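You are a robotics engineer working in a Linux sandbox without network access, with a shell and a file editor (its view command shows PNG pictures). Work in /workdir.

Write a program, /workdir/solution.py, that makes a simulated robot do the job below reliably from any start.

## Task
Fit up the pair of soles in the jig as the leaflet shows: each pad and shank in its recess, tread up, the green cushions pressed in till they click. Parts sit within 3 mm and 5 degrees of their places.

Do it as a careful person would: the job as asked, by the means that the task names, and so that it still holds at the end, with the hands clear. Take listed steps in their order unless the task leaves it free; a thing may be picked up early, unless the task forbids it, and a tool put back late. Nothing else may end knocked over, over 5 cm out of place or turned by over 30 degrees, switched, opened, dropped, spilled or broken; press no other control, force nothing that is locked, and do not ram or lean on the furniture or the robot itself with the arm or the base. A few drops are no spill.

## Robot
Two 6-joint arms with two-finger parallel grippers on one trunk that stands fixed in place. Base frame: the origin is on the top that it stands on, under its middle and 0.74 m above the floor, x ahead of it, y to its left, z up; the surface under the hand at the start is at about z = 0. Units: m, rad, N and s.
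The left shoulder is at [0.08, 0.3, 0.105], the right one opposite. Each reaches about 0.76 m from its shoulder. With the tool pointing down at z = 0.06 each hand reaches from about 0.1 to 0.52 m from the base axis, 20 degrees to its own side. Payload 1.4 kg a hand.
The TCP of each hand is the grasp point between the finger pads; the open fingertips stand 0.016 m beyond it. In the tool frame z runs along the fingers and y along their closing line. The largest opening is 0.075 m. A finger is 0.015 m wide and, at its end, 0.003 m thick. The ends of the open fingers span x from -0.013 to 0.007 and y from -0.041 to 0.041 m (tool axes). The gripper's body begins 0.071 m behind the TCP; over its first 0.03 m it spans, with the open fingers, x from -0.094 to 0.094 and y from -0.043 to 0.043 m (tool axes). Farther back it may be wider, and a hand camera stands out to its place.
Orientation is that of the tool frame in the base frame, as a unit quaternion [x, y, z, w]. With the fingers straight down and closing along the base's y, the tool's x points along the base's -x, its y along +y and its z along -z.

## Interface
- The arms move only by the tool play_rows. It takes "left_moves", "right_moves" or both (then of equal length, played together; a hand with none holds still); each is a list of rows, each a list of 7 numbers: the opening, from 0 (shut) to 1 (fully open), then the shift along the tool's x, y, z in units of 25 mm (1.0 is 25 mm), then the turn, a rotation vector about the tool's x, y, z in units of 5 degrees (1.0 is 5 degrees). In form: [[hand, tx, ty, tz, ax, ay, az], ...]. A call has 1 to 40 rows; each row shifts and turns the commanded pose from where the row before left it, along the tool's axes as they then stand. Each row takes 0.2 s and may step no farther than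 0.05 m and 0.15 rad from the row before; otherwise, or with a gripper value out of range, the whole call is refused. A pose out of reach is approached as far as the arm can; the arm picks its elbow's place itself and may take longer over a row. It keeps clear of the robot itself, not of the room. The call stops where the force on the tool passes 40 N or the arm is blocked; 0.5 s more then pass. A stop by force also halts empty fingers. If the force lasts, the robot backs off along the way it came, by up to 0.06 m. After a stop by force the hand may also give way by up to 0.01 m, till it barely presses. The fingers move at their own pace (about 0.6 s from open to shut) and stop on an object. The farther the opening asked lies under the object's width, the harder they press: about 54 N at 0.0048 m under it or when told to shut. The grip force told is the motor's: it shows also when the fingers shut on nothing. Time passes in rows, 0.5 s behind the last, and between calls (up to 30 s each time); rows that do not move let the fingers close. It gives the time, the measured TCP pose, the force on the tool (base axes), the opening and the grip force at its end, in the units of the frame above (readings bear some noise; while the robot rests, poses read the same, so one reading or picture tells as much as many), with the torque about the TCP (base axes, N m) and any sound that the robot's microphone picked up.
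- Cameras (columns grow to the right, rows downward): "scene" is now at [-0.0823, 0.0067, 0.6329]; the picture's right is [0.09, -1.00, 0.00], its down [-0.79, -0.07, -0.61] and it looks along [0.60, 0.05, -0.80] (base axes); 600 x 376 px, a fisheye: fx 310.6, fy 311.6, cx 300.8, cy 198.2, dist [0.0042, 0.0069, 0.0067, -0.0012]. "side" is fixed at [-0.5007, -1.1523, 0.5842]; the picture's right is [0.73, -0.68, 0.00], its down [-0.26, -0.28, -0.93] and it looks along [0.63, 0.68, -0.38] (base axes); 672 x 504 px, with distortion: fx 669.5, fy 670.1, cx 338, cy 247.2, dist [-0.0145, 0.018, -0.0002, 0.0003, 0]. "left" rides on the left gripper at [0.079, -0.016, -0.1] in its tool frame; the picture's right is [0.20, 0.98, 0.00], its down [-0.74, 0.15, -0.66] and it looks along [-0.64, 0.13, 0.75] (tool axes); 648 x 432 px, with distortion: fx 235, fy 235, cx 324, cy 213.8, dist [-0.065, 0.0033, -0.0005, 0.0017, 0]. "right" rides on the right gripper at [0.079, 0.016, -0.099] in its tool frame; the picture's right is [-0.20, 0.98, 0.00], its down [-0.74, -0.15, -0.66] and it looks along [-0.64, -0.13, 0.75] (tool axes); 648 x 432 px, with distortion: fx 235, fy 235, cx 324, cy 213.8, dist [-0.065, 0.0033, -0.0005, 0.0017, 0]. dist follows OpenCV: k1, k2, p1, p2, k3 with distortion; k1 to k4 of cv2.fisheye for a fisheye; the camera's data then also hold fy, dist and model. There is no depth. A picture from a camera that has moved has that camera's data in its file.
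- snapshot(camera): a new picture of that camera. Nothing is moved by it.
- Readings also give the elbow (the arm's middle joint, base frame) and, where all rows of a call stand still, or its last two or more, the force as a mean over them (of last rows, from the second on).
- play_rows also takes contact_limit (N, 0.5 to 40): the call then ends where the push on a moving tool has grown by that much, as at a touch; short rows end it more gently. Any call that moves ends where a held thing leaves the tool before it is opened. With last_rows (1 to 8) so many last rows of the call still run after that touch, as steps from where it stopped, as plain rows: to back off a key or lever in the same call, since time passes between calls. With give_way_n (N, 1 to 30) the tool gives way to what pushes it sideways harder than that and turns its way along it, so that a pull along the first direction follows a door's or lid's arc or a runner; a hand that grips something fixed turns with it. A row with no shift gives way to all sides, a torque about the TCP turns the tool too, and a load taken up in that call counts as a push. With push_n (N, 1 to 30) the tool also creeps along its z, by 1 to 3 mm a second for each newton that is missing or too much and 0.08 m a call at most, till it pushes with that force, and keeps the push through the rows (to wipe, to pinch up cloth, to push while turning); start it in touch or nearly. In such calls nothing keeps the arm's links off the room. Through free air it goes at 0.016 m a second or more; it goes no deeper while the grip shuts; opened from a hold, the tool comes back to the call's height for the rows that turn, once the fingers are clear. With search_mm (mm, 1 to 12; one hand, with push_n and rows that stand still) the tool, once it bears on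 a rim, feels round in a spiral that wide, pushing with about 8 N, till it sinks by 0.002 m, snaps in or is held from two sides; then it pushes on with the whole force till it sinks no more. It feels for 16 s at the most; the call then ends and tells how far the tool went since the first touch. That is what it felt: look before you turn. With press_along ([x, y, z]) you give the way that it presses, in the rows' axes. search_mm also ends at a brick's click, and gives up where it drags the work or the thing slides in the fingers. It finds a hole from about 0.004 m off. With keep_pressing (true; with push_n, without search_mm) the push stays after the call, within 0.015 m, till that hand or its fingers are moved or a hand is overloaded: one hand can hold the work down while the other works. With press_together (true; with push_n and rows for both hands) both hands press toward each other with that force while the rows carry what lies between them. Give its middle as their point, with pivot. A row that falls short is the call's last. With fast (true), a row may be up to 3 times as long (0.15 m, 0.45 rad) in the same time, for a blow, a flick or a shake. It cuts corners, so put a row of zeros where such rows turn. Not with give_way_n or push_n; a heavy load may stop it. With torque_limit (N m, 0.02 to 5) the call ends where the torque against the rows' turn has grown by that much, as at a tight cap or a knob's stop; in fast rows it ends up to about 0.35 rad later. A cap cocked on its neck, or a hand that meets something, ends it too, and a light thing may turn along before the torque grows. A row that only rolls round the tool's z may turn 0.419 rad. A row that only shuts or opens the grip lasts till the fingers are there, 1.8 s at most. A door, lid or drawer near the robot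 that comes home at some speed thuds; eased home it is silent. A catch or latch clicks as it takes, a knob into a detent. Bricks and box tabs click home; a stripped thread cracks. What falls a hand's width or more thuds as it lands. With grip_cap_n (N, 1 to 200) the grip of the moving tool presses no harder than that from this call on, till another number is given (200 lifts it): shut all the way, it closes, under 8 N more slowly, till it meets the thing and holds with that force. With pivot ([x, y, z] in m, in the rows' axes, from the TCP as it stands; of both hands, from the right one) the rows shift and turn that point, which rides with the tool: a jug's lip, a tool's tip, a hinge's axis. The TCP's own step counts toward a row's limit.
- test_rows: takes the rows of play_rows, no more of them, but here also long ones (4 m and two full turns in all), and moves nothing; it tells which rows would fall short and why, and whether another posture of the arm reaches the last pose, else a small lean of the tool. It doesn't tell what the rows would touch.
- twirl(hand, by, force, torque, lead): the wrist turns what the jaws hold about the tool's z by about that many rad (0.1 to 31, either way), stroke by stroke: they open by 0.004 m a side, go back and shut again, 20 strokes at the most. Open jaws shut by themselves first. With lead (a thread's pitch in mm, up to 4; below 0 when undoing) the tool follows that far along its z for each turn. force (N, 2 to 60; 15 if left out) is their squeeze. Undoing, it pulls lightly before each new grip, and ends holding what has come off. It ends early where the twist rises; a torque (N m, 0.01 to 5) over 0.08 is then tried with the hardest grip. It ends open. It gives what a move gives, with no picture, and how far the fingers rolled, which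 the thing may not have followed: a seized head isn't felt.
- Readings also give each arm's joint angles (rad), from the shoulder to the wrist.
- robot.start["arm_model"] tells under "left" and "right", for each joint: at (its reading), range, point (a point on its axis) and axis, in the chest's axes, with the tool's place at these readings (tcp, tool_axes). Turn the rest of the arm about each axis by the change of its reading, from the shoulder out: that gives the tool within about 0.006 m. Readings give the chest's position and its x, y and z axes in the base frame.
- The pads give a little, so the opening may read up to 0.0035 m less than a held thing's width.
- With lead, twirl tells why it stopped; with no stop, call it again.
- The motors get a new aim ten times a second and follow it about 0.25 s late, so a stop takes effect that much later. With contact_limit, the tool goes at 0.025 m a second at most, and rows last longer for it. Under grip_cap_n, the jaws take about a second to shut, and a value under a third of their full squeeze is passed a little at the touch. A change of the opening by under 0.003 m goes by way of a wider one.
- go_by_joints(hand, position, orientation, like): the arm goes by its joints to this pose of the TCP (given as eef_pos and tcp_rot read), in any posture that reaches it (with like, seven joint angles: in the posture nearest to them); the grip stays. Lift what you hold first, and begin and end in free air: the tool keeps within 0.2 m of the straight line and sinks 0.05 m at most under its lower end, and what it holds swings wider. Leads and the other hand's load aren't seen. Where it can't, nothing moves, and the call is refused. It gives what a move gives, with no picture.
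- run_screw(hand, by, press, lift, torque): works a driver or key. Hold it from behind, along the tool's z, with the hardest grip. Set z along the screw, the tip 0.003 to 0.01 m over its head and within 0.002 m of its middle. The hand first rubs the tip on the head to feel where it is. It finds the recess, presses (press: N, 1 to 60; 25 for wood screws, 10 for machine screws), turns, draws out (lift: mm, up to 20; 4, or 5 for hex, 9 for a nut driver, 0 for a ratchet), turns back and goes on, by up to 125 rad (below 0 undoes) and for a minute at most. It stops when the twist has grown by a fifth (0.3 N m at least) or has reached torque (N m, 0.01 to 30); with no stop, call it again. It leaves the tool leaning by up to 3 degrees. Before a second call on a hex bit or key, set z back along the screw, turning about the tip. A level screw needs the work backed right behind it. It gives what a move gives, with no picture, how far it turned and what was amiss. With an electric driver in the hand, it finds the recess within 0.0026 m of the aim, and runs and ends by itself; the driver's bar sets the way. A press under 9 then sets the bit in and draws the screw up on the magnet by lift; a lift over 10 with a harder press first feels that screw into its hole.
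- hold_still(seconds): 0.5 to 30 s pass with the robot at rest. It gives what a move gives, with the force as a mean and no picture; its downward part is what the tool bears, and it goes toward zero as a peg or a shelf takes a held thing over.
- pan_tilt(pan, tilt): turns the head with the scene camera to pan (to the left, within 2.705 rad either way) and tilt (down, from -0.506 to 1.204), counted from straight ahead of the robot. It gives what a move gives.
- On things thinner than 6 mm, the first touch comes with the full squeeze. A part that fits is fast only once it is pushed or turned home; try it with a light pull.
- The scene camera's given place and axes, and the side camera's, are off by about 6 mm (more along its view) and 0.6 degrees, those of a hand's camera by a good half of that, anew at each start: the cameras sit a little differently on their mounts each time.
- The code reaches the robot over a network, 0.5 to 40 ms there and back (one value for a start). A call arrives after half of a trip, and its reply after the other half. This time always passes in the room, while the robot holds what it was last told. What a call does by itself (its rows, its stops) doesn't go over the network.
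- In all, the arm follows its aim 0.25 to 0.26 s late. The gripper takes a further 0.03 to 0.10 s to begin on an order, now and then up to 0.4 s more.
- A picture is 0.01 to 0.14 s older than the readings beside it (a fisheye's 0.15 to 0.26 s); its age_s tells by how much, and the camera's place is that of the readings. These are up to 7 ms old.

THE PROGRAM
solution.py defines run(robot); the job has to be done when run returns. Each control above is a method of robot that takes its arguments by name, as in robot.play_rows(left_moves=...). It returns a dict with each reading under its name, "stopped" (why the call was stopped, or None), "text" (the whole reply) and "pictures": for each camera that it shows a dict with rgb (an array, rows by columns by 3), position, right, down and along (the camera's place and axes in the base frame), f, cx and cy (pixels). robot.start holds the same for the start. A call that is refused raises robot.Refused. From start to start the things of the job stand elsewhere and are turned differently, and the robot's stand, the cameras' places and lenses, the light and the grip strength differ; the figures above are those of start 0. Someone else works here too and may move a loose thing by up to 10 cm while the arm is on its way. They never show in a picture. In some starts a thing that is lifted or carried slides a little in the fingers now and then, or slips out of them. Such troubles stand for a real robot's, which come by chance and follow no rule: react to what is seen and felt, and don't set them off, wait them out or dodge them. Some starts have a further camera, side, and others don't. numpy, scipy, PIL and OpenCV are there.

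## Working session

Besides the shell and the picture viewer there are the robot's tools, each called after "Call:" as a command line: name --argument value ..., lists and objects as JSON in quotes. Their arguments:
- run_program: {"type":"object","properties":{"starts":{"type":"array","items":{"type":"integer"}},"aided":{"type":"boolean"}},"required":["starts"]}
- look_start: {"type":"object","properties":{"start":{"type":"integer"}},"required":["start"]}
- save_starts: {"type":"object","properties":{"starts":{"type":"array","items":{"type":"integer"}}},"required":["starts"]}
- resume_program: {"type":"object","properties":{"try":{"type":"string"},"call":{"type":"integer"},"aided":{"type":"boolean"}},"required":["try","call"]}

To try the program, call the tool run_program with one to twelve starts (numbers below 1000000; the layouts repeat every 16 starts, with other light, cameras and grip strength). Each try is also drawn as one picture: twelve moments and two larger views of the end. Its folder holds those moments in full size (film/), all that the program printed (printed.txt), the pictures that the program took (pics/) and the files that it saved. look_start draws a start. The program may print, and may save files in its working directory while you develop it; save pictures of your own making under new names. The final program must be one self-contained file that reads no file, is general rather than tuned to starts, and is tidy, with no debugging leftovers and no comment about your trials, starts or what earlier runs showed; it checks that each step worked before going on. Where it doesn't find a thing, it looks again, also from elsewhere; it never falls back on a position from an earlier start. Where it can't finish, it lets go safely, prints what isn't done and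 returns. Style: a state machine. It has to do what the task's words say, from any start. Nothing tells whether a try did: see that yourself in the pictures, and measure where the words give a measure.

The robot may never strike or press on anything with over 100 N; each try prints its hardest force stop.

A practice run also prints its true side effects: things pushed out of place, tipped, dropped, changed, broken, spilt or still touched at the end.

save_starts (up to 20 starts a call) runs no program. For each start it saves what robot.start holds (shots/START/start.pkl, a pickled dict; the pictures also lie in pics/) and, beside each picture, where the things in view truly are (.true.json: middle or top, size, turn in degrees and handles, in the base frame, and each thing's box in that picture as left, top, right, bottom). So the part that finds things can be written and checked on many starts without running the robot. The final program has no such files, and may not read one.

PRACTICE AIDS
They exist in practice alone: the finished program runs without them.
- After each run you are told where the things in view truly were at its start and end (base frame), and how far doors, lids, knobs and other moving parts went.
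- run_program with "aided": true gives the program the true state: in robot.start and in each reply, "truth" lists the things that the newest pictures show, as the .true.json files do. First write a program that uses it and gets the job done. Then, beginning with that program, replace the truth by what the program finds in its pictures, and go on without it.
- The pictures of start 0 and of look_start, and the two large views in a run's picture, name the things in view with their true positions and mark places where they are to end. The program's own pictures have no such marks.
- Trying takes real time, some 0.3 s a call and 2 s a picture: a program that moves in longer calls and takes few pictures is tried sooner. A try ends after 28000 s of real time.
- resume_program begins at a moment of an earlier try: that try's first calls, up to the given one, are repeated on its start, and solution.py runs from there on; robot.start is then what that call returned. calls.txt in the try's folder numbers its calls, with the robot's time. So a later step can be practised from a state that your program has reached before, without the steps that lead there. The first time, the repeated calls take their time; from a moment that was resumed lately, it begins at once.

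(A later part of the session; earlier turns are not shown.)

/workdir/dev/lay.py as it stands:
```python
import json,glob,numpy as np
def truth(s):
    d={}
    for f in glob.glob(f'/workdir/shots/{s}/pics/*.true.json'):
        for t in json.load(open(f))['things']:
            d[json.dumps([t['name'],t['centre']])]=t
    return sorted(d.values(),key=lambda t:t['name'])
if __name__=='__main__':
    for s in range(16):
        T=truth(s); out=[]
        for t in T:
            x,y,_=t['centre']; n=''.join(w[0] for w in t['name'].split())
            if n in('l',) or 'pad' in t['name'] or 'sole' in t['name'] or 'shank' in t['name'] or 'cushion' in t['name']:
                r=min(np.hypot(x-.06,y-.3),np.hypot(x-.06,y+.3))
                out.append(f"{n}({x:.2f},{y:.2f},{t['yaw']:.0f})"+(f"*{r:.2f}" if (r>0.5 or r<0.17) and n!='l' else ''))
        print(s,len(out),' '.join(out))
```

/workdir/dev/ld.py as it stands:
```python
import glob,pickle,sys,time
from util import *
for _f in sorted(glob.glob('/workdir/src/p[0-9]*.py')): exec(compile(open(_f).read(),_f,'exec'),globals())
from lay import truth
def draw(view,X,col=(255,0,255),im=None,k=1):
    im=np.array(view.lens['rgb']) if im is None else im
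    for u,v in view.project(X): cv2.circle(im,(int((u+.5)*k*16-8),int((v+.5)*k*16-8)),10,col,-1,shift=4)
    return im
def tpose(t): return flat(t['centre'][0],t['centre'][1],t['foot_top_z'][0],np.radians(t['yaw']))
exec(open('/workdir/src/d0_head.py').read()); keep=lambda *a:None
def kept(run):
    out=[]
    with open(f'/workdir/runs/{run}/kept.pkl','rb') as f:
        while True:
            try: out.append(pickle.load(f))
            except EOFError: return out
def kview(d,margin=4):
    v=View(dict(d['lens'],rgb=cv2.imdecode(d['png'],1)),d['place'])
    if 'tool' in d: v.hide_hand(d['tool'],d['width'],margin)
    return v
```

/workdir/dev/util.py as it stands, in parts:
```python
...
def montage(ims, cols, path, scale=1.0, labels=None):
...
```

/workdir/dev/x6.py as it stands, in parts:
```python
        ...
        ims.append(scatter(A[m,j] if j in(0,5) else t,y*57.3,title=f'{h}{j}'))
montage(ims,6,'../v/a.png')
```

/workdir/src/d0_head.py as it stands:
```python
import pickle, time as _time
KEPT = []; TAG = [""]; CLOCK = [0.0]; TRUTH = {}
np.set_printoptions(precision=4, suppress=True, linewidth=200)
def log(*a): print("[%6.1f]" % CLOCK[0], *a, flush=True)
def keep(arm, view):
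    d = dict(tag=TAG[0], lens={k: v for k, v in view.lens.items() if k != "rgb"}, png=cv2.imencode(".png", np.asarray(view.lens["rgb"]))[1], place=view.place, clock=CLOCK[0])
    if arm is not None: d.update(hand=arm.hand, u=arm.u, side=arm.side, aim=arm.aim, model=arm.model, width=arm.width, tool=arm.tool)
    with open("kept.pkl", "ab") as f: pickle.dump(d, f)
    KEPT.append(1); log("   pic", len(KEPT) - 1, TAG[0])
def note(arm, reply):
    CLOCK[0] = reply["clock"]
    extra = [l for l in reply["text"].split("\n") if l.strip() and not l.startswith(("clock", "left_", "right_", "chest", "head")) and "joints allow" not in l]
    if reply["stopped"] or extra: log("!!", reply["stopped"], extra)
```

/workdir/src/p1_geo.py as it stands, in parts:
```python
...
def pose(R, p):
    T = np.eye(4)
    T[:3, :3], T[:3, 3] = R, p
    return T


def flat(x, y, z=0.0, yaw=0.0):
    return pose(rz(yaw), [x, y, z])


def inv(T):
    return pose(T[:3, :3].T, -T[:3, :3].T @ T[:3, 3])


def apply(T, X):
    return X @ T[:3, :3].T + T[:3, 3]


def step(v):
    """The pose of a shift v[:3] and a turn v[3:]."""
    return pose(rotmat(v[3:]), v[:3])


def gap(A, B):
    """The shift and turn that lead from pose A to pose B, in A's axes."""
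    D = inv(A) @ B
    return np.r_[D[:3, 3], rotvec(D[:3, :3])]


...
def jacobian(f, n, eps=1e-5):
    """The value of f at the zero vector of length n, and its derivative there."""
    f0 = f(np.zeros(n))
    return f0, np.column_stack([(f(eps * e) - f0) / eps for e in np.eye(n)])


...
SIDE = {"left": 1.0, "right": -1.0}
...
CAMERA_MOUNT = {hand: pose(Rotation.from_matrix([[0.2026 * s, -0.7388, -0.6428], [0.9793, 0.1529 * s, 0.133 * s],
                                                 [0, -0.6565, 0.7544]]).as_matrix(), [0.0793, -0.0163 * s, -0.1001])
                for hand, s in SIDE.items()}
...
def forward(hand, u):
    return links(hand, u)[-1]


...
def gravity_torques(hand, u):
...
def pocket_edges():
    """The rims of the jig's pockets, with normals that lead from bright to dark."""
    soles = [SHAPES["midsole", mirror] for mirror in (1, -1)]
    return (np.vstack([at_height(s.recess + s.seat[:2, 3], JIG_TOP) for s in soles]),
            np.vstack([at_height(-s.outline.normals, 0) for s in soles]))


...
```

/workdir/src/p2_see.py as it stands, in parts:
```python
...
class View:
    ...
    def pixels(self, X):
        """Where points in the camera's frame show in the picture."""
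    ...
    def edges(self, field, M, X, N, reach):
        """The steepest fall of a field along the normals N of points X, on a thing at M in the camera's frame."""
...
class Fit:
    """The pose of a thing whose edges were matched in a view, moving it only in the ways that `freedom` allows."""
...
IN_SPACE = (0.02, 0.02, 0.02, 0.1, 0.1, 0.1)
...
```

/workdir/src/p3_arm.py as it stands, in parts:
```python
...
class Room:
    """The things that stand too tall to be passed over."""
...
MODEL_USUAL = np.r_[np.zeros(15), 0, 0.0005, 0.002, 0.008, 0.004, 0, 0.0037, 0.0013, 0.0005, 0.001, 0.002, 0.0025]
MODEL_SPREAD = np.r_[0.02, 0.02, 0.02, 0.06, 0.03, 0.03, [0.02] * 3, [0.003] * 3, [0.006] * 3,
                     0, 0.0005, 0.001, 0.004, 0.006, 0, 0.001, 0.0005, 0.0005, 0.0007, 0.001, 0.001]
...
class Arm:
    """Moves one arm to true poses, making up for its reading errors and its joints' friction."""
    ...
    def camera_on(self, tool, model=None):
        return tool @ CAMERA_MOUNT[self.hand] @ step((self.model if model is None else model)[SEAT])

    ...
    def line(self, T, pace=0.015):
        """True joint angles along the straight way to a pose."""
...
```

Call:
run_program --starts '[1,4,6,12]'

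```text
start 1: the program ran to its end; ended at 177 s after 77 calls; force stops 0; side effects: none; picture: runs/005_start1/film.png
truly, at the start (base frame, m): right midsole middle [0.37, 0.224, 0.012], turned -88.0 degrees; heel pad middle [0.17, -0.208, 0.006], turned 118.0 degrees; shank middle [0.426, 0.547, 0.005], turned -90.0 degrees; right outer pad middle [0.266, -0.386, 0.006], turned -106.0 degrees; right inner pad middle [0.15, 0.262, 0.006], turned -119.0 degrees; right toe pad middle [0.132, 0.062, 0.006], turned 14.0 degrees; left midsole middle [0.352, -0.206, 0.012], turned -91.0 degrees; heel pad middle [0.379, 0.346, 0.006], turned 100.0 degrees; shank middle [0.345, -0.446, 0.005], turned 67.0 degrees; left outer pad middle [0.526, 0.341, 0.006], turned -135.0 degrees; left inner pad middle [0.494, -0.31, 0.006], turned 67.0 degrees; left toe pad middle [0.148, -0.077, 0.006], turned -63.0 degrees; heel cushion middle [0.525, 0.408, 0.005], turned 5.0 degrees; heel cushion middle [0.241, -0.31, 0.005], turned 19.0 degrees; leaflet middle [0.644, 0.004, 0.133], turned -91.0 degrees
truly, at the end (base frame, m): right midsole middle [0.37, 0.224, 0.012], turned -88.0 degrees; heel pad middle [0.17, -0.208, 0.006], turned 118.0 degrees; shank middle [0.426, 0.547, 0.005], turned -90.0 degrees; right outer pad middle [0.266, -0.386, 0.006], turned -106.0 degrees; right inner pad middle [0.15, 0.262, 0.006], turned -119.0 degrees; right toe pad middle [0.132, 0.062, 0.006], turned 14.0 degrees; left midsole middle [0.352, -0.206, 0.012], turned -91.0 degrees; heel pad middle [0.379, 0.346, 0.006], turned 100.0 degrees; shank middle [0.345, -0.446, 0.005], turned 67.0 degrees; left outer pad middle [0.526, 0.341, 0.006], turned -135.0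 degrees; left inner pad middle [0.494, -0.31, 0.006], turned 67.0 degrees; left toe pad middle [0.148, -0.077, 0.006], turned -63.0 degrees; heel cushion middle [0.525, 0.408, 0.005], turned 5.0 degrees; heel cushion middle [0.241, -0.31, 0.005], turned 19.0 degrees; plate rest middle [0.255, -0.88, 0.006], turned -90.0 degrees; heel clamp plate middle [0.185, -0.88, 0.015], turned -90.0 degrees

[ 105.5]   doubt 4.37 mm
[ 109.2]    pic 18 cal
[ 109.2]    jig fit 0.99 0.92 [-0.9 -1.  -3.5  1.4 -4.1  2.3]
[ 109.2]    surprise 3.0
[ 109.2]   doubt 3.23 mm
[ 116.6]    pic 19 cal
[ 116.6]    jig fit 0.98 0.94 [-0.6 -3.9  2.7 -6.1  7.1  6.9]
[ 116.6]    surprise 2.0
[ 116.6]   doubt 2.20 mm
[ 122.2]    pic 20 cal
[ 122.2]    jig fit 0.98 0.84 [ -0.4   0.3   3.3 -12.9   7.7   2.4]
[ 122.2]    surprise 30.5
[ 122.2]   doubt 1.48 mm
[ 125.7]    pic 21 cal
[ 125.7]    jig fit 0.98 0.97 [-2.   1.5  1.3 -1.1  4.4 -5.8]
[ 125.7]    surprise 6.3
[ 125.7]   doubt 1.15 mm
[ 132.4]    pic 22 cal
[ 132.4]    jig fit 0.98 0.72 [ -3.   -4.7  -1.5 -16.7  14.    2.6]
[ 132.4]    surprise 48.3
[ 132.4]   doubt 0.93 mm
[ 132.4]   doubt 0.93 mm
[ 136.8]    pic 23 cal
[ 136.8]    jig fit 0.98 0.8 [-2.9 -0.4  2.  -3.9 10.3  8.2]
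[ 136.8]    surprise 32.2
[ 136.8]   doubt 0.87 mm
[ 136.8]   doubt 0.87 mm
[ 141.0]    pic 24 cal
[ 141.0]    jig fit 0.99 0.59 [-1.4 -1.   3.5 -3.1  8.7  2.8]
[ 141.0]    surprise 21.0
[ 141.0]   doubt 0.84 mm
[ 143.5]    pic 25 cal
[ 143.5]    jig fit 0.98 0.8 [-0.1 -0.7  0.6 -4.9  1.9 -0.2]
[ 143.5]    surprise 6.7
[ 143.5]   doubt 0.82 mm
[ 147.2]    pic 26 cal
[ 147.2]    jig fit 0.98 1.0 [-1.7 -1.8  2.5 -7.5 19.2 -1.4]
[ 147.2]    surprise 107.1
[ 147.2]   doubt 0.82 mm
[ 150.6]    pic 27 cal
[ 150.6]    jig fit 0.98 0.85 [ -0.6  -1.    1.8 -11.2  18.9  -3.3]
[ 150.6]    surprise 95.2
[ 150.6]   doubt 0.82 mm
[ 154.1]    pic 28 cal
[ 154.1]    jig fit 0.98 0.93 [-0.1 -0.5  1.9 -9.7 17.2 -4.1]
[ 154.1]    surprise 71.5
[ 154.1]   doubt 0.79 mm
[ 160.0]    pic 29 cal
[ 160.0]    jig fit 0.98 0.66 [-1.  -0.7 -2.  -3.1  2.7 -0.9]
[ 160.0]    surprise 14.5
[ 160.0]   doubt 0.77 mm
[ 163.7]    pic 30 cal
[ 163.7]    jig fit 0.98 0.58 [-1.  -1.1 -0.3 -3.4  1.   6.3]
[ 163.7]    surprise 9.6
[ 163.7]   doubt 0.74 mm
[ 163.7] right True [ 0.0032 -0.0059 -0.0073  0.023  -0.0011 -0.0055  0.0052 -0.0013 -0.0035  0.0003  0.0017 -0.004  -0.0094  0.0032  0.0021  0.      0.0013  0.0009  0.0025 -0.0143  0.      0.0033  0.0016  0.0005
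  0.0008  0.0035  0.0021] [0.3706 0.0294] 72.57796669006348
[ 167.3]   miss [ 1.5  0.8  0.6  0.5  8.9 -0.3]
[ 167.3]    pic 31 part toe pad 0.152 -0.075
[ 167.3]   found left toe pad [ 0.1495 -0.0765] -63.02846915531216 0.8903429740362772 1.0
[ 172.8]   miss [ 3.2 -0.1  0.6  5.8 14.8  9.1]
[ 172.8]    pic 32 part outer pad 0.273 -0.387
[ 172.8]   found right outer pad [ 0.2663 -0.3877] -105.99834807349932 0.9316733313511597 1.0

start 4: the program ran to its end; ended at 166 s after 71 calls; force stops 0; side effects: none; picture: runs/005_start4/film.png
truly, at the start (base frame, m): right midsole middle [0.37, -0.076, 0.012], turned -88.0 degrees; heel pad middle [0.407, -0.642, 0.006], turned 137.0 degrees; shank middle [0.594, 0.148, 0.005], turned -47.0 degrees; right outer pad middle [0.151, -0.62, 0.006], turned -77.0 degrees; right inner pad middle [0.297, 0.216, 0.006], turned -168.0 degrees; right toe pad middle [0.352, 0.121, 0.006], turned 175.0 degrees; left midsole middle [0.16, -0.471, 0.012], turned 99.0 degrees; heel pad middle [0.434, 0.044, 0.006], turned 10.0 degrees; shank middle [0.379, -0.77, 0.005], turned -48.0 degrees; left outer pad middle [0.466, 0.208, 0.006], turned -57.0 degrees; left inner pad middle [0.648, -0.659, 0.006], turned 28.0 degrees; left toe pad middle [0.28, -0.803, 0.006], turned 87.0 degrees; heel cushion middle [0.14, -0.147, 0.005], turned -82.0 degrees; heel cushion middle [0.257, -0.623, 0.005], turned -165.0 degrees; leaflet middle [0.656, -0.154, 0.133], turned -88.0 degrees
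truly, at the end (base frame, m): right midsole middle [0.37, -0.076, 0.012], turned -88.0 degrees; heel pad middle [0.407, -0.642, 0.006], turned 137.0 degrees; shank middle [0.594, 0.148, 0.005], turned -47.0 degrees; right outer pad middle [0.151, -0.62, 0.006], turned -77.0 degrees; right inner pad middle [0.297, 0.216, 0.006], turned -168.0 degrees; right toe pad middle [0.352, 0.121, 0.006], turned 175.0 degrees; left midsole middle [0.16, -0.471, 0.012], turned 99.0 degrees; heel pad middle [0.434, 0.044, 0.006], turned 10.0 degrees; shank middle [0.379, -0.77, 0.005], turned -48.0 degrees; left outer pad middle [0.466, 0.208, 0.006], turned -57.0 degrees; left inner pad middle [0.648, -0.659, 0.006], turned 28.0 degrees; left toe pad middle [0.28, -0.803, 0.006], turned 87.0 degrees; heel cushion middle [0.14, -0.147, 0.005], turned -82.0 degrees; heel cushion middle [0.257, -0.623, 0.005], turned -165.0 degrees
 86.8]   miss [ 0.7  2.7  0.  -6.2 -0.   0. ]
[  86.8]    pic 15 part toe pad 0.356 0.110
[  86.8]   found right toe pad [0.3536 0.119 ] 174.98289357231192 0.928155021014684 1.0
[  89.4]   miss [ -0.3   1.7   1.2   7.5   5.3 -10.3]
[  89.4]    pic 16 part inner pad 0.302 0.206
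[  89.4]   found right inner pad [0.2994 0.2152] -167.63361420388676 0.8507940030063037 1.0
[ 100.2]   doubt 8.38 mm
[ 105.3]    pic 17 cal
[ 105.3]    jig fit 0.97 0.69 [-6.4 -6.   6.5 30.3 21.7 16. ]
[ 105.3]    surprise 3.2
[ 105.3]   doubt 4.20 mm
[ 108.8]    pic 18 cal
[ 108.8]    jig fit 0.97 0.92 [ 2.6  1.1 -0.7 -0.2 -5.4  3. ]
[ 108.8]    surprise 3.5
[ 108.8]   doubt 2.85 mm
[ 114.7]    pic 19 cal
[ 114.7]    jig fit 0.96 0.72 [ 3.5  1.  -1.   4.8  4.  -5.5]
[ 114.7]    surprise 5.6
[ 114.7]   doubt 1.90 mm
[ 118.7]    pic 20 cal
[ 118.7]    jig fit 0.98 0.52 [-1.7 -0.4  0.5  1.8 10.  -5.3]
[ 118.7]    surprise 9.9
[ 118.7]   doubt 1.49 mm
[ 123.8]    pic 21 cal
[ 123.8]    jig fit 0.97 0.69 [  1.8  -1.5  -3.2 -13.3   2.8   2.5]
[ 123.8]    surprise 7.5
[ 123.8]   doubt 1.20 mm
[ 132.3]    pic 22 cal
[ 132.3]    jig fit 0.97 0.69 [  1.8  -2.7  -1.6  -3.8 -18.    8.2]
[ 132.3]    surprise 67.8
[ 132.3]   doubt 1.07 mm
[ 136.3]    pic 23 cal
[ 136.3]    jig fit 0.96 0.77 [-0.9  0.7 -0.7  6.  -1.2 -2.4]
[ 136.3]    surprise 9.8
[ 136.3]   doubt 0.96 mm
[ 138.7]    pic 24 cal
[ 138.7]    jig fit 0.98 0.72 [ 1.5  0.6 -1.2  0.3 -3.  -4.3]
[ 138.7]    surprise 8.7
[ 138.7]   doubt 0.91 mm
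[ 142.5]    pic 25 cal
[ 142.5]    jig fit 0.96 1.0 [ 1.   2.7 -0.   5.6 11.2 -1.7]
[ 142.5]    surprise 40.4
[ 142.5]   doubt 0.83 mm
[ 147.4]    pic 26 cal
[ 147.4]    jig fit 0.98 0.67 [-1.5  0.9 -1.2 -0.5 12.8 -5.7]
[ 147.4]    surprise 31.3
[ 147.4]   doubt 0.80 mm
[ 150.7]    pic 27 cal
[ 150.7]    jig fit 0.98 0.68 [-1.8 -0.2  0.  -6.4 14.6 -1.7]
[ 150.7]    surprise 21.9
[ 150.7]   doubt 0.76 mm
[ 156.0]    pic 28 cal
[ 156.0]    jig fit 0.97 0.59 [ -0.7   0.4   1.2   3.    7.6 -12. ]
[ 156.0]    surprise 25.6
[ 156.0]   doubt 0.73 mm
[ 156.0] right True [ 0.0004 -0.0157 -0.0157  0.0687 -0.0222  0.0208  0.0143  0.0017 -0.0058  0.0014  0.0017  0.0075 -0.0087 -0.0013 -0.0012  0.      0.0014  0.0014  0.0077 -0.0061  0.      0.0028  0.0017  0.0001
  0.0011  0.0017  0.0013] [ 0.3707 -0.2713] 61.00341558456421
[ 161.9]   miss [ 0.4  1.5 -0.3  0.3  0.5  4.6]
[ 161.9]    pic 29 part outer pad 0.134 -0.647
[ 161.9]   found right outer pad [ 0.1514 -0.6236] -78.74279548848241 0.5644481054643817 1.0

start 6: the program ran to its end; ended at 184 s after 77 calls; force stops 0; side effects: none; picture: runs/005_start6/film.png
truly, at the start (base frame, m): right midsole middle [0.408, -0.083, 0.012], turned 84.0 degrees; heel pad middle [0.63, -0.671, 0.006], turned -129.0 degrees; shank middle [0.474, 0.05, 0.005], turned -114.0 degrees; right outer pad middle [0.197, -0.583, 0.006], turned -111.0 degrees; right inner pad middle [0.285, 0.042, 0.006], turned 164.0 degrees; right toe pad middle [0.214, -0.065, 0.006], turned -59.0 degrees; left midsole middle [0.16, -0.477, 0.012], turned 89.0 degrees; heel pad middle [0.357, 0.08, 0.006], turned -110.0 degrees; shank middle [0.392, -0.447, 0.005], turned 177.0 degrees; left outer pad middle [0.277, 0.177, 0.006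], turned -79.0 degrees; left inner pad middle [0.358, -0.589, 0.006], turned -173.0 degrees; left toe pad middle [0.101, -0.621, 0.006], turned -85.0 degrees; heel cushion middle [0.582, 0.118, 0.005], turned -87.0 degrees; heel cushion middle [0.538, -0.527, 0.005], turned -173.0 degrees; leaflet middle [0.664, -0.251, 0.133], turned -89.0 degrees
truly, at the end (base frame, m): right midsole middle [0.408, -0.083, 0.012], turned 84.0 degrees; heel pad middle [0.63, -0.671, 0.006], turned -129.0 degrees; shank middle [0.474, 0.05, 0.005], turned -114.0 degrees; right outer pad middle [0.197, -0.583, 0.006], turned -111.0 degrees; right inner pad middle [0.285, 0.042, 0.006], turned 164.0 degrees; right toe pad middle [0.214, -0.065, 0.006], turned -59.0 degrees; left midsole middle [0.16, -0.477, 0.012], turned 89.0 degrees; heel pad middle [0.357, 0.08, 0.006], turned -110.0 degrees; shank middle [0.392, -0.447, 0.005], turned 177.0 degrees; left outer pad middle [0.277, 0.177, 0.006], turned -79.0 degrees; left inner pad middle [0.358, -0.589, 0.006], turned -173.0 degrees; left toe pad middle [0.101, -0.621, 0.006], turned -85.0 degrees; heel cushion middle [0.582, 0.118, 0.005], turned -87.0 degrees; heel cushion middle [0.538, -0.527, 0.005], turned -173.0 degrees
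66871 1.0
[ 104.3]   doubt 8.38 mm
[ 109.4]    pic 18 cal
[ 109.4]    jig fit 0.97 0.79 [  8.1  -2.1  -6.8 -13.4 -51.9  -2.2]
[ 109.4]    surprise 3.2
[ 109.4]   doubt 4.28 mm
[ 114.0]    pic 19 cal
[ 114.0]    jig fit 0.98 0.67 [-5.3 -4.1  1.7 -6.9  3.7  4.8]
[ 114.0]    surprise 3.8
[ 114.0]   doubt 2.79 mm
[ 119.1]    pic 20 cal
[ 119.1]    jig fit 0.98 0.79 [-1.3 -3.4 -1.   3.9 19.5 -2.3]
[ 119.1]    surprise 22.8
[ 119.1]   doubt 1.73 mm
[ 126.1]    pic 21 cal
[ 126.1]    jig fit 0.97 0.77 [-0.  -0.3  1.8  0.4 13.4 -4.4]
[ 126.1]    surprise 23.1
[ 126.1]   doubt 1.27 mm
[ 131.9]    pic 22 cal
[ 131.9]    jig fit 0.97 0.86 [ 0.1 -1.2 -1.1 -3.9 -5.7  0.4]
[ 131.9]    surprise 4.4
[ 131.9]   doubt 1.02 mm
[ 134.0]    pic 23 cal
[ 134.0]    jig fit 0.97 0.84 [-0.   1.5 -0.4  2.2  5.7 -1.2]
[ 134.0]    surprise 7.8
[ 134.0]   doubt 0.94 mm
[ 138.5]    pic 24 cal
[ 138.5]    jig fit 0.98 0.89 [-2.1 -0.8 -0.9 -3.6 12.7 -6.2]
[ 138.5]    surprise 26.4
[ 138.5]   doubt 0.87 mm
[ 142.4]    pic 25 cal
[ 142.4]    jig fit 0.98 0.7 [-0.7 -1.4  0.1 -4.4  7.9 -0.9]
[ 142.4]    surprise 14.5
[ 142.4]   doubt 0.82 mm
[ 145.3]    pic 26 cal
[ 145.3]    jig fit 0.95 0.9 [-0.3  0.6 -0.3  3.8 -1.7  0.1]
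[ 145.3]    surprise 4.0
[ 145.3]   doubt 0.80 mm
[ 149.0]    pic 27 cal
[ 149.0]    jig fit 0.98 0.79 [ 1.1  0.1  0.6 -5.1  9.  -2.7]
[ 149.0]    surprise 13.5
[ 149.0]   doubt 0.78 mm
[ 152.3]    pic 28 cal
[ 152.3]    jig fit 0.91 0.66 [-1.8  0.3 -0.4  0.1 16.3  1.5]
[ 152.3]    surprise 23.4
[ 152.3]   doubt 0.77 mm
[ 160.1]    pic 29 cal
[ 160.1]    jig fit 0.98 0.62 [-0.6  0.1 -0.4 -1.6 -0.   2. ]
[ 160.1]    surprise 1.9
[ 160.1]   doubt 0.75 mm
[ 160.1] right True [-0.0099 -0.0068 -0.0075  0.0258  0.0502 -0.0063  0.0062 -0.0055 -0.003  -0.0003 -0.0026 -0.0048  0.0032 -0.0029 -0.0029  0.      0.0004  0.0006  0.0061 -0.008   0.      0.0035  0.001   0.0008
  0.0009  0.0008  0.0023] [ 0.3711 -0.2712] 62.47003674507141
[ 165.0]   miss [ 1.5  0.5  1.7 -6.2  9.5  2.3]
[ 165.0]    pic 30 part toe pad 0.100 -0.622
[ 165.0]   found left toe pad [ 0.1009 -0.6282] -84.0779682286659 0.7004296928440498 1.0
[ 172.6]   miss [ 1.7  1.8  0.9 -6.2  8.8 -6.8]
[ 172.6]    pic 31 part toe pad 0.217 -0.065
[ 172.6]   found right toe pad [ 0.2162 -0.0626] -58.97042503094327 0.7578512359694914 1.0
[ 178.7]   miss [  0.    4.4   0.  -24.7  -4.8   6.3]
[ 178.7]    pic 32 part inner pad 0.357 -0.589
[ 178.7]   found left inner pad [ 0.3601 -0.5917] -172.22270765902897 0.6701861143803718 1.0

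start 12: the program ran to its end; ended at 168 s after 73 calls; force stops 0; side effects: none; picture: runs/005_start12/film.png
truly, at the start (base frame, m): right midsole middle [0.287, -0.056, 0.012], turned -85.0 degrees; heel pad middle [0.447, -0.792, 0.006], turned -164.0 degrees; shank middle [0.381, 0.167, 0.005], turned 57.0 degrees; right outer pad middle [0.16, -0.576, 0.006], turned -117.0 degrees; right inner pad middle [0.223, 0.15, 0.006], turned 133.0 degrees; right toe pad middle [0.222, 0.059, 0.006], turned 144.0 degrees; left midsole middle [0.366, -0.472, 0.012], turned -90.0 degrees; heel pad middle [0.404, 0.067, 0.006], turned -10.0 degrees; shank middle [0.637, -0.709, 0.005], turned -64.0 degrees; left outer pad middle [0.539, 0.072, 0.006], turned -137.0 degrees; left inner pad middle [0.423, -0.587, 0.006], turned 39.0 degrees; left toe pad middle [0.217, -0.749, 0.006], turned 19.0 degrees; heel cushion middle [0.379, 0.231, 0.005], turned 18.0 degrees; heel cushion middle [0.549, -0.592, 0.005], turned 8.0 degrees
truly, at the end (base frame, m): right midsole middle [0.287, -0.056, 0.012], turned -85.0 degrees; heel pad middle [0.447, -0.792, 0.006], turned -164.0 degrees; shank middle [0.381, 0.167, 0.005], turned 57.0 degrees; right outer pad middle [0.16, -0.576, 0.006], turned -117.0 degrees; right inner pad middle [0.223, 0.15, 0.006], turned 133.0 degrees; right toe pad middle [0.222, 0.059, 0.006], turned 144.0 degrees; left midsole middle [0.366, -0.472, 0.012], turned -90.0 degrees; heel pad middle [0.404, 0.067, 0.006], turned -10.0 degrees; shank middle [0.637, -0.709, 0.005], turned -64.0 degrees; left outer pad middle [0.539, 0.072, 0.006], turned -137.0 degrees; left inner pad middle [0.423, -0.587, 0.006],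 turned 39.0 degrees; left toe pad middle [0.217, -0.749, 0.006], turned 19.0 degrees; heel cushion middle [0.379, 0.231, 0.005], turned 18.0 degrees; heel cushion middle [0.549, -0.592, 0.005], turned 8.0 degrees
0.8080630788138216 1.0
[  93.6]   miss [ 1.8 -1.6  0.1  4.4  7.2 10.3]
[  93.6]    pic 16 part toe pad 0.222 0.061
[  93.6]   found right toe pad [0.2237 0.0551] 143.6615012846496 0.9280400491957725 1.0
[  96.0]   miss [ 2.3 -0.3 -0.5 -6.2  7.3 -6.4]
[  96.0]    pic 17 part inner pad 0.223 0.150
[  96.0]   found right inner pad [0.2241 0.1468] 133.46179742826777 0.770889113611834 1.0
[ 108.1]   doubt 8.38 mm
[ 113.0]    pic 18 cal
[ 113.0]    jig fit 0.96 0.72 [  3.7  -8.8   1.3 -29.7 -34.6   7.6]
[ 113.0]    surprise 2.7
[ 113.0]   doubt 4.36 mm
[ 116.4]    pic 19 cal
[ 116.4]    jig fit 0.98 0.7 [ 1.5  0.5  0.1 -2.3 -2.5  4.5]
[ 116.4]    surprise 2.1
[ 116.4]   doubt 3.10 mm
[ 120.9]    pic 20 cal
[ 120.9]    jig fit 0.97 0.65 [ 0.7  0.8 -0.  -3.3 -5.7 -2.1]
[ 120.9]    surprise 3.0
[ 120.9]   doubt 2.17 mm
[ 125.8]    pic 21 cal
[ 125.8]    jig fit 0.97 0.86 [ 0.4 -1.4 -0.5 -3.4  6.3  1.2]
[ 125.8]    surprise 2.0
[ 125.8]   doubt 1.71 mm
[ 129.7]    pic 22 cal
[ 129.7]    jig fit 0.97 0.65 [-0.7  0.2  0.  -0.2 10.1 -0.1]
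[ 129.7]    surprise 8.7
[ 129.7]   doubt 1.41 mm
[ 133.7]    pic 23 cal
[ 133.7]    jig fit 0.98 0.82 [-1.4  0.3  0.6  1.8  9.1 -1.5]
[ 133.7]    surprise 9.9
[ 133.7]   doubt 1.20 mm
[ 135.7]    pic 24 cal
[ 135.7]    jig fit 0.98 0.71 [ 0.2 -0.4  0.8 -1.6  4.8 -3.9]
[ 135.7]    surprise 8.9
[ 135.7]   doubt 1.13 mm
[ 139.7]    pic 25 cal
[ 139.7]    jig fit 0.97 0.81 [-0.5 -2.3 -1.7 -7.9  7.8 -0.2]
[ 139.7]    surprise 15.5
[ 139.7]   doubt 1.05 mm
[ 147.5]    pic 26 cal
[ 147.5]    jig fit 0.96 1.0 [ 1.4 -1.5 -1.8  1.  -8.7  2.1]
[ 147.5]    surprise 11.9
[ 147.5]   doubt 0.96 mm
[ 151.3]    pic 27 cal
[ 151.3]    jig fit 0.96 0.79 [-1.8  0.9 -0.1 -2.9  8.9 -3. ]
[ 151.3]    surprise 15.6
[ 151.3]   doubt 0.90 mm
[ 156.2]    pic 28 cal
[ 156.2]    jig fit 0.97 0.84 [ -0.7  -2.9  -3.9 -14.6 -12.3   6.1]
[ 156.2]    surprise 67.8
[ 156.2]   doubt 0.86 mm
[ 159.1]    pic 29 cal
[ 159.1]    jig fit 0.98 0.7 [-1.1 -0.5  1.2 -2.8  1.   9.9]
[ 159.1]    surprise 19.2
[ 159.1]   doubt 0.82 mm
[ 159.1] right True [-0.0073 -0.0066 -0.0091 -0.0013  0.0323  0.0109 -0.0003 -0.0037 -0.0021 -0.0007 -0.0029  0.003  -0.002   0.0004  0.0015  0.      0.0005  0.0012  0.0042 -0.0113  0.      0.0021  0.001   0.001
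  0.0016  0.0022  0.0014] [ 0.3707 -0.2708] 60.21560263633728
[ 164.7]   miss [ 0.3  1.   1.5 -4.4 -1.1 -0.4]
[ 164.7]    pic 30 part shank 0.266 -0.452
[ 164.7]   found left shank [ 0.2628 -0.4561] -73.85673393247978 0.24137332907702874 1.0
```

```bash
cd /workdir/dev; sed -i 's/^def log(\*a): .*/def log(*a):\n    with open("log.txt", "a") as f: print("[%6.1f]" % CLOCK[0], *a, file=f)/' ../src/d0_head.py; echo "log=lambda *a:print(*a)" >> ld.py; ls ../runs/005_start1; cat > y3.py <<'E'
from ld import *
log=lambda *a:None
import ld; ld.log=log
out={}
for s in (1,4,6,12):
    run=f'005_start{s}'; K=kept(run); state,_=pickle.load(open(f'../runs/{run}/cal.pkl','rb'))
    st=pickle.load(open(f'../shots/{s}/start.pkl','rb'))
    class R: start=st
    room=Room(); room.jig=flat(state[54],state[55],0,state[56]); arms={h:Arm(R,h,room) for h in SIDE}
    for k,h in enumerate(arms): arms[h].model=state[27*k:27*k+27]
    D=[]
    for d in K:
        if d['tag']!='cal': continue
        a=arms[d['hand']]; a.u=d['u']; a.side=d['side']; d['tool']=a.tool; d['place']=a.camera_on(a.tool); v=kview(d)
        f=Fit(v,v.rgb[...,0],room.jig,pocket_edges(),(9,7,5,3,2,2),IN_SPACE,4)
        if f.support>0.8: D.append(dict(hand=d['hand'],u=d['u'],side=d['side'],aim=d['aim'],M=inv(v.place)@f.pose,info=f.information))
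    out[s]=(state,D); print(s,len(D))
pickle.dump(out,open('cal5.pkl','wb'))
E
python y3.py; cat > y4.py <<'E'
from ld import *
from scipy.optimize import least_squares
out=pickle.load(open('cal5.pkl','rb'))
def solve(D,h,jig,extra,sig):
    ne=len(sig)
    def cam(x,d,eta=0):
        u=d['u']; q=u+x[:6]+x[15:21]*d['tq']-x[21:27]*d['side']+extra(x[27:],d)+eta
        T=forward(h,q); T[:3,3]+=x[6:9]; return T@CAMERA_MOUNT[h]@step(x[9:15])
    x0=np.r_[MODEL_USUAL,np.zeros(ne)]; S=np.r_[MODEL_SPREAD,sig]
    for d in D:
        d['tq']=gravity_torques(h,d['u']); _,J=jacobian(lambda e:gap(d['M'],inv(cam(x0,d,e))@jig),6); d['J']=J
        d['W']=np.linalg.cholesky(np.linalg.inv(np.linalg.inv(d['info'])+0.0012**2*J@J.T+np.diag([2e-4]*3+[7e-4]*3)**2)).T
    f=lambda z:np.r_[np.concatenate([d['W']@gap(d['M'],inv(cam(x0+z*S,d))@jig) for d in D]),z]
    r=least_squares(f,np.zeros(len(x0)),max_nfev=6); x=x0+r.x*S
    eta=[np.linalg.lstsq(np.vstack([d['W']@d['J'],np.eye(6)/0.01]),np.r_[-d['W']@gap(d['M'],inv(cam(x,d))@jig),np.zeros(6)],rcond=None)[0] for d in D]
    return x,2*r.cost/len(D),np.array(eta)
if __name__=='__main__':
  models={'none':(lambda e,d:0,[]),'gain':(lambda e,d:e*d['u'],[0.02]*6),'harm':(lambda e,d:e[:6]*np.sin(d['u'])+e[6:]*np.cos(d['u']),[0.02]*12),
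   'harm2':(lambda e,d:e[:6]*np.sin(2*d['u'])+e[6:]*np.cos(2*d['u']),[0.02]*12),'lag':(lambda e,d:e*(d['aim']-d['u']),[0.5]*6),'tqsign':(lambda e,d:e*np.tanh(d['tq']/0.05),[0.01]*6)}
  for s,(state,DD) in out.items():
    jig=flat(state[54],state[55],0,state[56])
    for h in SIDE:
        D=[d for d in DD if d['hand']==h]; print(s,h,len(D),end=' ')
        for n,(ex,sig) in models.items():
            x,c,eta=solve(D,h,jig,ex,sig); print(n,round(c,1),end=' ')
            if n=='none': e0=eta
        print((e0.std(0)*1e3).round(1))
E
python y4.py
```

```text
cal.pkl
calls.txt
film
film.png
kept.pkl
pics
printed.txt
solution.py
1 27
4 24
6 24
12 24
1 left 13 none 12.9 gain 12.8 harm 11.5 harm2 11.5 lag 12.2 tqsign 12.9 [3.1 1.9 3.3 3.  4.2 4.6]
1 right 14 none 26.6 gain 25.6 harm 23.5 harm2 22.0 lag 25.6 tqsign 26.4 [3.2 3.6 3.3 2.8 5.4 4.8]
4 left 12 none 9.9 gain 8.7 harm 7.1 harm2 7.2 lag 9.5 tqsign 9.6 [2.1 2.7 2.5 2.6 1.7 4.3]
4 right 12 none 19.8 gain 15.7 harm 14.0 harm2 15.2 lag 18.5 tqsign 18.7 [5.2 2.7 2.1 4.6 6.8 5.4]
6 left 12 none 16.8 gain 14.8 harm 12.2 harm2 11.4 lag 15.8 tqsign 16.2 [2.6 3.9 2.4 2.8 3.6 4.3]
6 right 12 none 12.5 gain 11.7 harm 11.1 harm2 10.4 lag 11.7 tqsign 12.1 [3.8 3.5 2.3 2.4 4.7 3.8]
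12 left 12 none 8.6 gain 7.5 harm 6.8 harm2 6.8 lag 7.8 tqsign 8.2 [2.5 3.  1.8 2.4 2.7 2.8]
12 right 12 none 14.0 gain 11.2 harm 9.1 harm2 9.2 lag 12.1 tqsign 13.6 [4.3 2.3 1.5 1.7 5.6 3. ]
```

```bash
cd /workdir/dev; cat > y5.py <<'E'
from ld import *
for s in (1,):
    K=kept(f'005_start{s}'); print(K[5]['lens'])
    for d in K:
        if d['tag']!='cal' or d['hand']!='right': continue
        p=d['lens']; C=pose(Rotation.from_matrix(np.column_stack([p['right'],p['down'],p['along']])).as_matrix(),p['position'])
        print(d['hand'],(gap(forward(d['hand'],d['u'])@CAMERA_MOUNT[d['hand']],C)*1e3).round(1),((d['aim']-d['u'])*1e3).round(),d['side'].round(1),d['u'].round(2))
from y4 import *
state,DD=out[1]; D=[d for d in DD if d['hand']=='right']
x,c,eta=solve(D,'right',flat(state[54],state[55],0,state[56]),lambda e,d:0,[]); print((eta*1e3).round(1))
for d in D: print(np.sqrt(np.diag(np.linalg.inv(d['info'])))*1e3, d['M'][:3,3])
E
python y5.py
```

```text
{'position': array([0.293 , 0.3216, 0.1888]), 'right': array([ 0.4152,  0.5943, -0.6887]), 'down': array([0.6634, 0.3202, 0.6763]), 'along': array([ 0.6225, -0.7377, -0.2613]), 'f': 235.0, 'cx': 324.0, 'cy': 213.8, 'fy': 235.0, 'dist': array([-0.065 ,  0.0033, -0.0005,  0.0017,  0.    ]), 'model': 'radial', 'age_s': 0.038}
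right [ 0.8  0.4  0.5 -0.6 -2.1  2.1] [  7.  10. -18.  14. -13. -14.] [ 1.  1. -1.  1. -1. -1.] [ 0.15  0.01  1.53  1.24 -0.09 -0.41]
right [ 1.   0.4  0.8 -0.9 -1.1  0.8] [ -8.  20. -23.  17.  22. -15.] [-1.  1. -1.  1.  1. -1.] [-0.22  0.34  1.35  1.33  0.47 -0.7 ]
right [ 0.6 -1.   0.4 -0.9  1.6  1.7] [  7. -16.  17. -15.  15.  20.] [ 1. -1.  1. -1.  1.  1.] [ 0.06 -0.61  2.54  0.63  0.85  1.48]
right [ 0.9  0.3  0.2 -1.2 -1.4  1.5] [  7.  17. -19.  11. -19.   9.] [ 1.  1. -1.  1. -1.  1.] [ 1.14  0.48  1.42  1.25 -0.65  1.59]
right [ 0.9 -0.3  0.1 -0.9 -0.9  1.5] [  5.  19. -20.  12. -15.  11.] [ 1.  1. -1.  1. -1.  1.] [ 1.2   0.74  0.68  1.32 -0.73  1.77]
right [ 0.2  0.7  0.4 -0.9 -1.8  1. ] [  4. -24.  13.  12.  13. -13.] [ 1. -1.  1.  1.  1. -1.] [ 1.3   0.47  1.36  1.47 -0.01 -0.23]
right [ 0.4  0.7  1.1 -0.8 -2.3 -0.6] [  8.  17. -12. -10. -26.  13.] [ 1.  1. -1. -1. -1.  1.] [ 1.5   0.75  1.04  1.41 -1.02  0.54]
right [ 0.6 -0.5 -0.2 -0.8 -0.7  1. ] [ -2. -14.  17. -10.  17.  16.] [-1. -1.  1. -1.  1.  1.] [ 0.81 -0.33  2.14  1.37  0.1   1.13]
right [ 0.7 -0.7 -0.  -1.5  1.9  1.4] [ -3. -20.  21. -19.  18.  12.] [-1. -1.  1. -1.  1.  1.] [ 0.44 -0.44  2.44  0.82  0.5   1.16]
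right [ 0.7  0.1  1.5 -2.3 -1.3 -0.6] [ 11. -10.  18. -25. -15. -10.] [ 1. -1.  1. -1. -1. -1.] [ 0.85 -0.61  2.54  0.15  0.3   0.25]
right [ 0.1  0.5  1.4 -0.4 -1.4 -1.2] [  6.   8. -24.  17.  13. -12.] [ 1.  1. -1.  1.  1. -1.] [ 1.02 -0.38  2.12  0.96  0.46 -0.61]
right [-0.7  0.5  1.  -0.2 -1.  -0.1] [ 16.  -9.  16. -16. -26.  -7.] [ 1. -1.  1. -1. -1. -1.] [ 1.16 -0.53  2.5   0.56 -0.4  -1.38]
right [ 1.2  0.3  0.5 -1.5 -1.9  0.7] [ -4.  25. -20.  13.  11.  17.] [-1.  1. -1.  1.  1.  1.] [ 0.92  0.88  0.65  1.32 -0.18  0.48]
right [ 0.6  0.4  0.4 -0.5 -1.8  1.2] [  7. -21.  16.  -8. -20.  17.] [ 1. -1.  1. -1. -1.  1.] [ 0.97  0.3   1.61  1.29 -0.56  0.84]
[[ -0.6  -3.2  -2.8   0.3   5.5   4.5]
 [ -2.8  -6.1  -4.    2.9   7.4   0.9]
 [ -0.5  -2.4  -1.6  -1.9   3.1  -0.8]
 [ -0.   -0.8   6.6  -4.6  -2.9   3.4]
 [  2.8  -2.    7.4  -4.3  -0.8  -1.6]
 [  3.1   4.9   2.8  -5.8  -8.   11.8]
 [ -0.1   6.4   5.2  -0.2  -2.5   6.9]
 [  4.3  -0.5   4.   -4.6  -5.8   5.6]
 [  0.6  -2.8   1.6  -3.3  -2.4  -1.1]
 [  5.4   4.3  -1.9   2.7  -8.8  -6.6]
 [ 10.5   4.    0.1  -0.  -14.    4.5]
 [  4.2   3.1   1.9  -2.3  -5.   -4.5]
 [  1.   -2.   -0.    1.3  -2.5  -1.8]
 [  0.4  -0.1   0.9   0.9  -2.7   6.4]]
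[1.0879 0.671  0.8197 3.5174 3.0485 4.4556] [ 0.3253 -0.0867  0.2938]
[0.9472 0.4119 0.4465 2.8216 1.7599 6.1152] [ 0.2751 -0.1917  0.3358]
[0.3453 0.2647 0.4395 2.4212 2.6636 1.9595] [ 0.0282 -0.1421  0.3514]
[0.0688 0.1437 0.0844 0.9223 1.2341 0.9415] [ 0.0447 -0.0767  0.2133]
[0.2642 0.1618 0.2784 1.7911 2.0211 1.5136] [-0.163  -0.0795  0.2793]
[0.1014 0.3138 0.2966 1.8856 2.4878 1.1367] [-0.1944  0.0131  0.2664]
[0.0891 0.347  0.1731 1.3956 1.9222 1.4029] [-0.007  -0.1672  0.2476]
[0.466  0.5464 0.5638 1.5745 2.8745 1.8425] [0.2761 0.0227 0.2931]
[0.3347 0.3565 0.4074 1.624  2.5247 1.5491] [ 0.1676 -0.0664  0.3022]
[0.2291 0.3512 0.1701 1.0708 1.3658 1.4268] [-0.1323 -0.1045  0.2751]
[0.5769 0.4289 0.4286 1.5314 2.4283 1.8107] [-0.2497 -0.0683  0.2508]
[0.3428 0.2232 0.2734 2.1379 1.8497 2.6268] [-0.0666 -0.0905  0.3191]
[0.0614 0.247  0.1314 1.7764 1.7083 1.2374] [-0.0589 -0.095   0.169 ]
[0.1041 0.2426 0.1577 1.8009 2.078  1.3001] [ 0.1527 -0.0278  0.2172]
```

```bash
cd /workdir/dev; cat > y6.py <<'E'
from ld import *
ims=[]
run='005_start1'; K=kept(run); state,DD=pickle.load(open('cal5.pkl','rb'))[1]
ks=[d for d in K if d['tag']=='cal']
for j in (13,14,18,22,23,25):
    d=ks[j]; v=kview(d); M=DD[j]['M']; X,N=pocket_edges(); found,n,st,sh=v.edges(v.rgb[...,0],M,X,N,2)
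    im=cv2.resize(np.uint8(np.clip(v.rgb*1.3,0,255)),None,fx=3,fy=3,interpolation=cv2.INTER_CUBIC); uv=v.pixels(apply(M,X))
    for p,q,s in zip(uv[::2],found[::2],sh[::2]):
        if s: cv2.line(im,tuple(np.int32((p+.5)*3)),tuple(np.int32((p+(q-p)*10+.5)*3)),(255,0,0),1); cv2.circle(im,tuple(np.int32((p+.5)*3)),1,(255,255,0),-1)
    c=np.int32(np.clip(uv[sh].mean(0)*3-[320,260],0,[1944-640,1296-520])); ims.append(im[c[1]:c[1]+520,c[0]:c[0]+640])
montage(ims,3,'../v/a.png')
E
python y6.py
```

```text
(no output)
```

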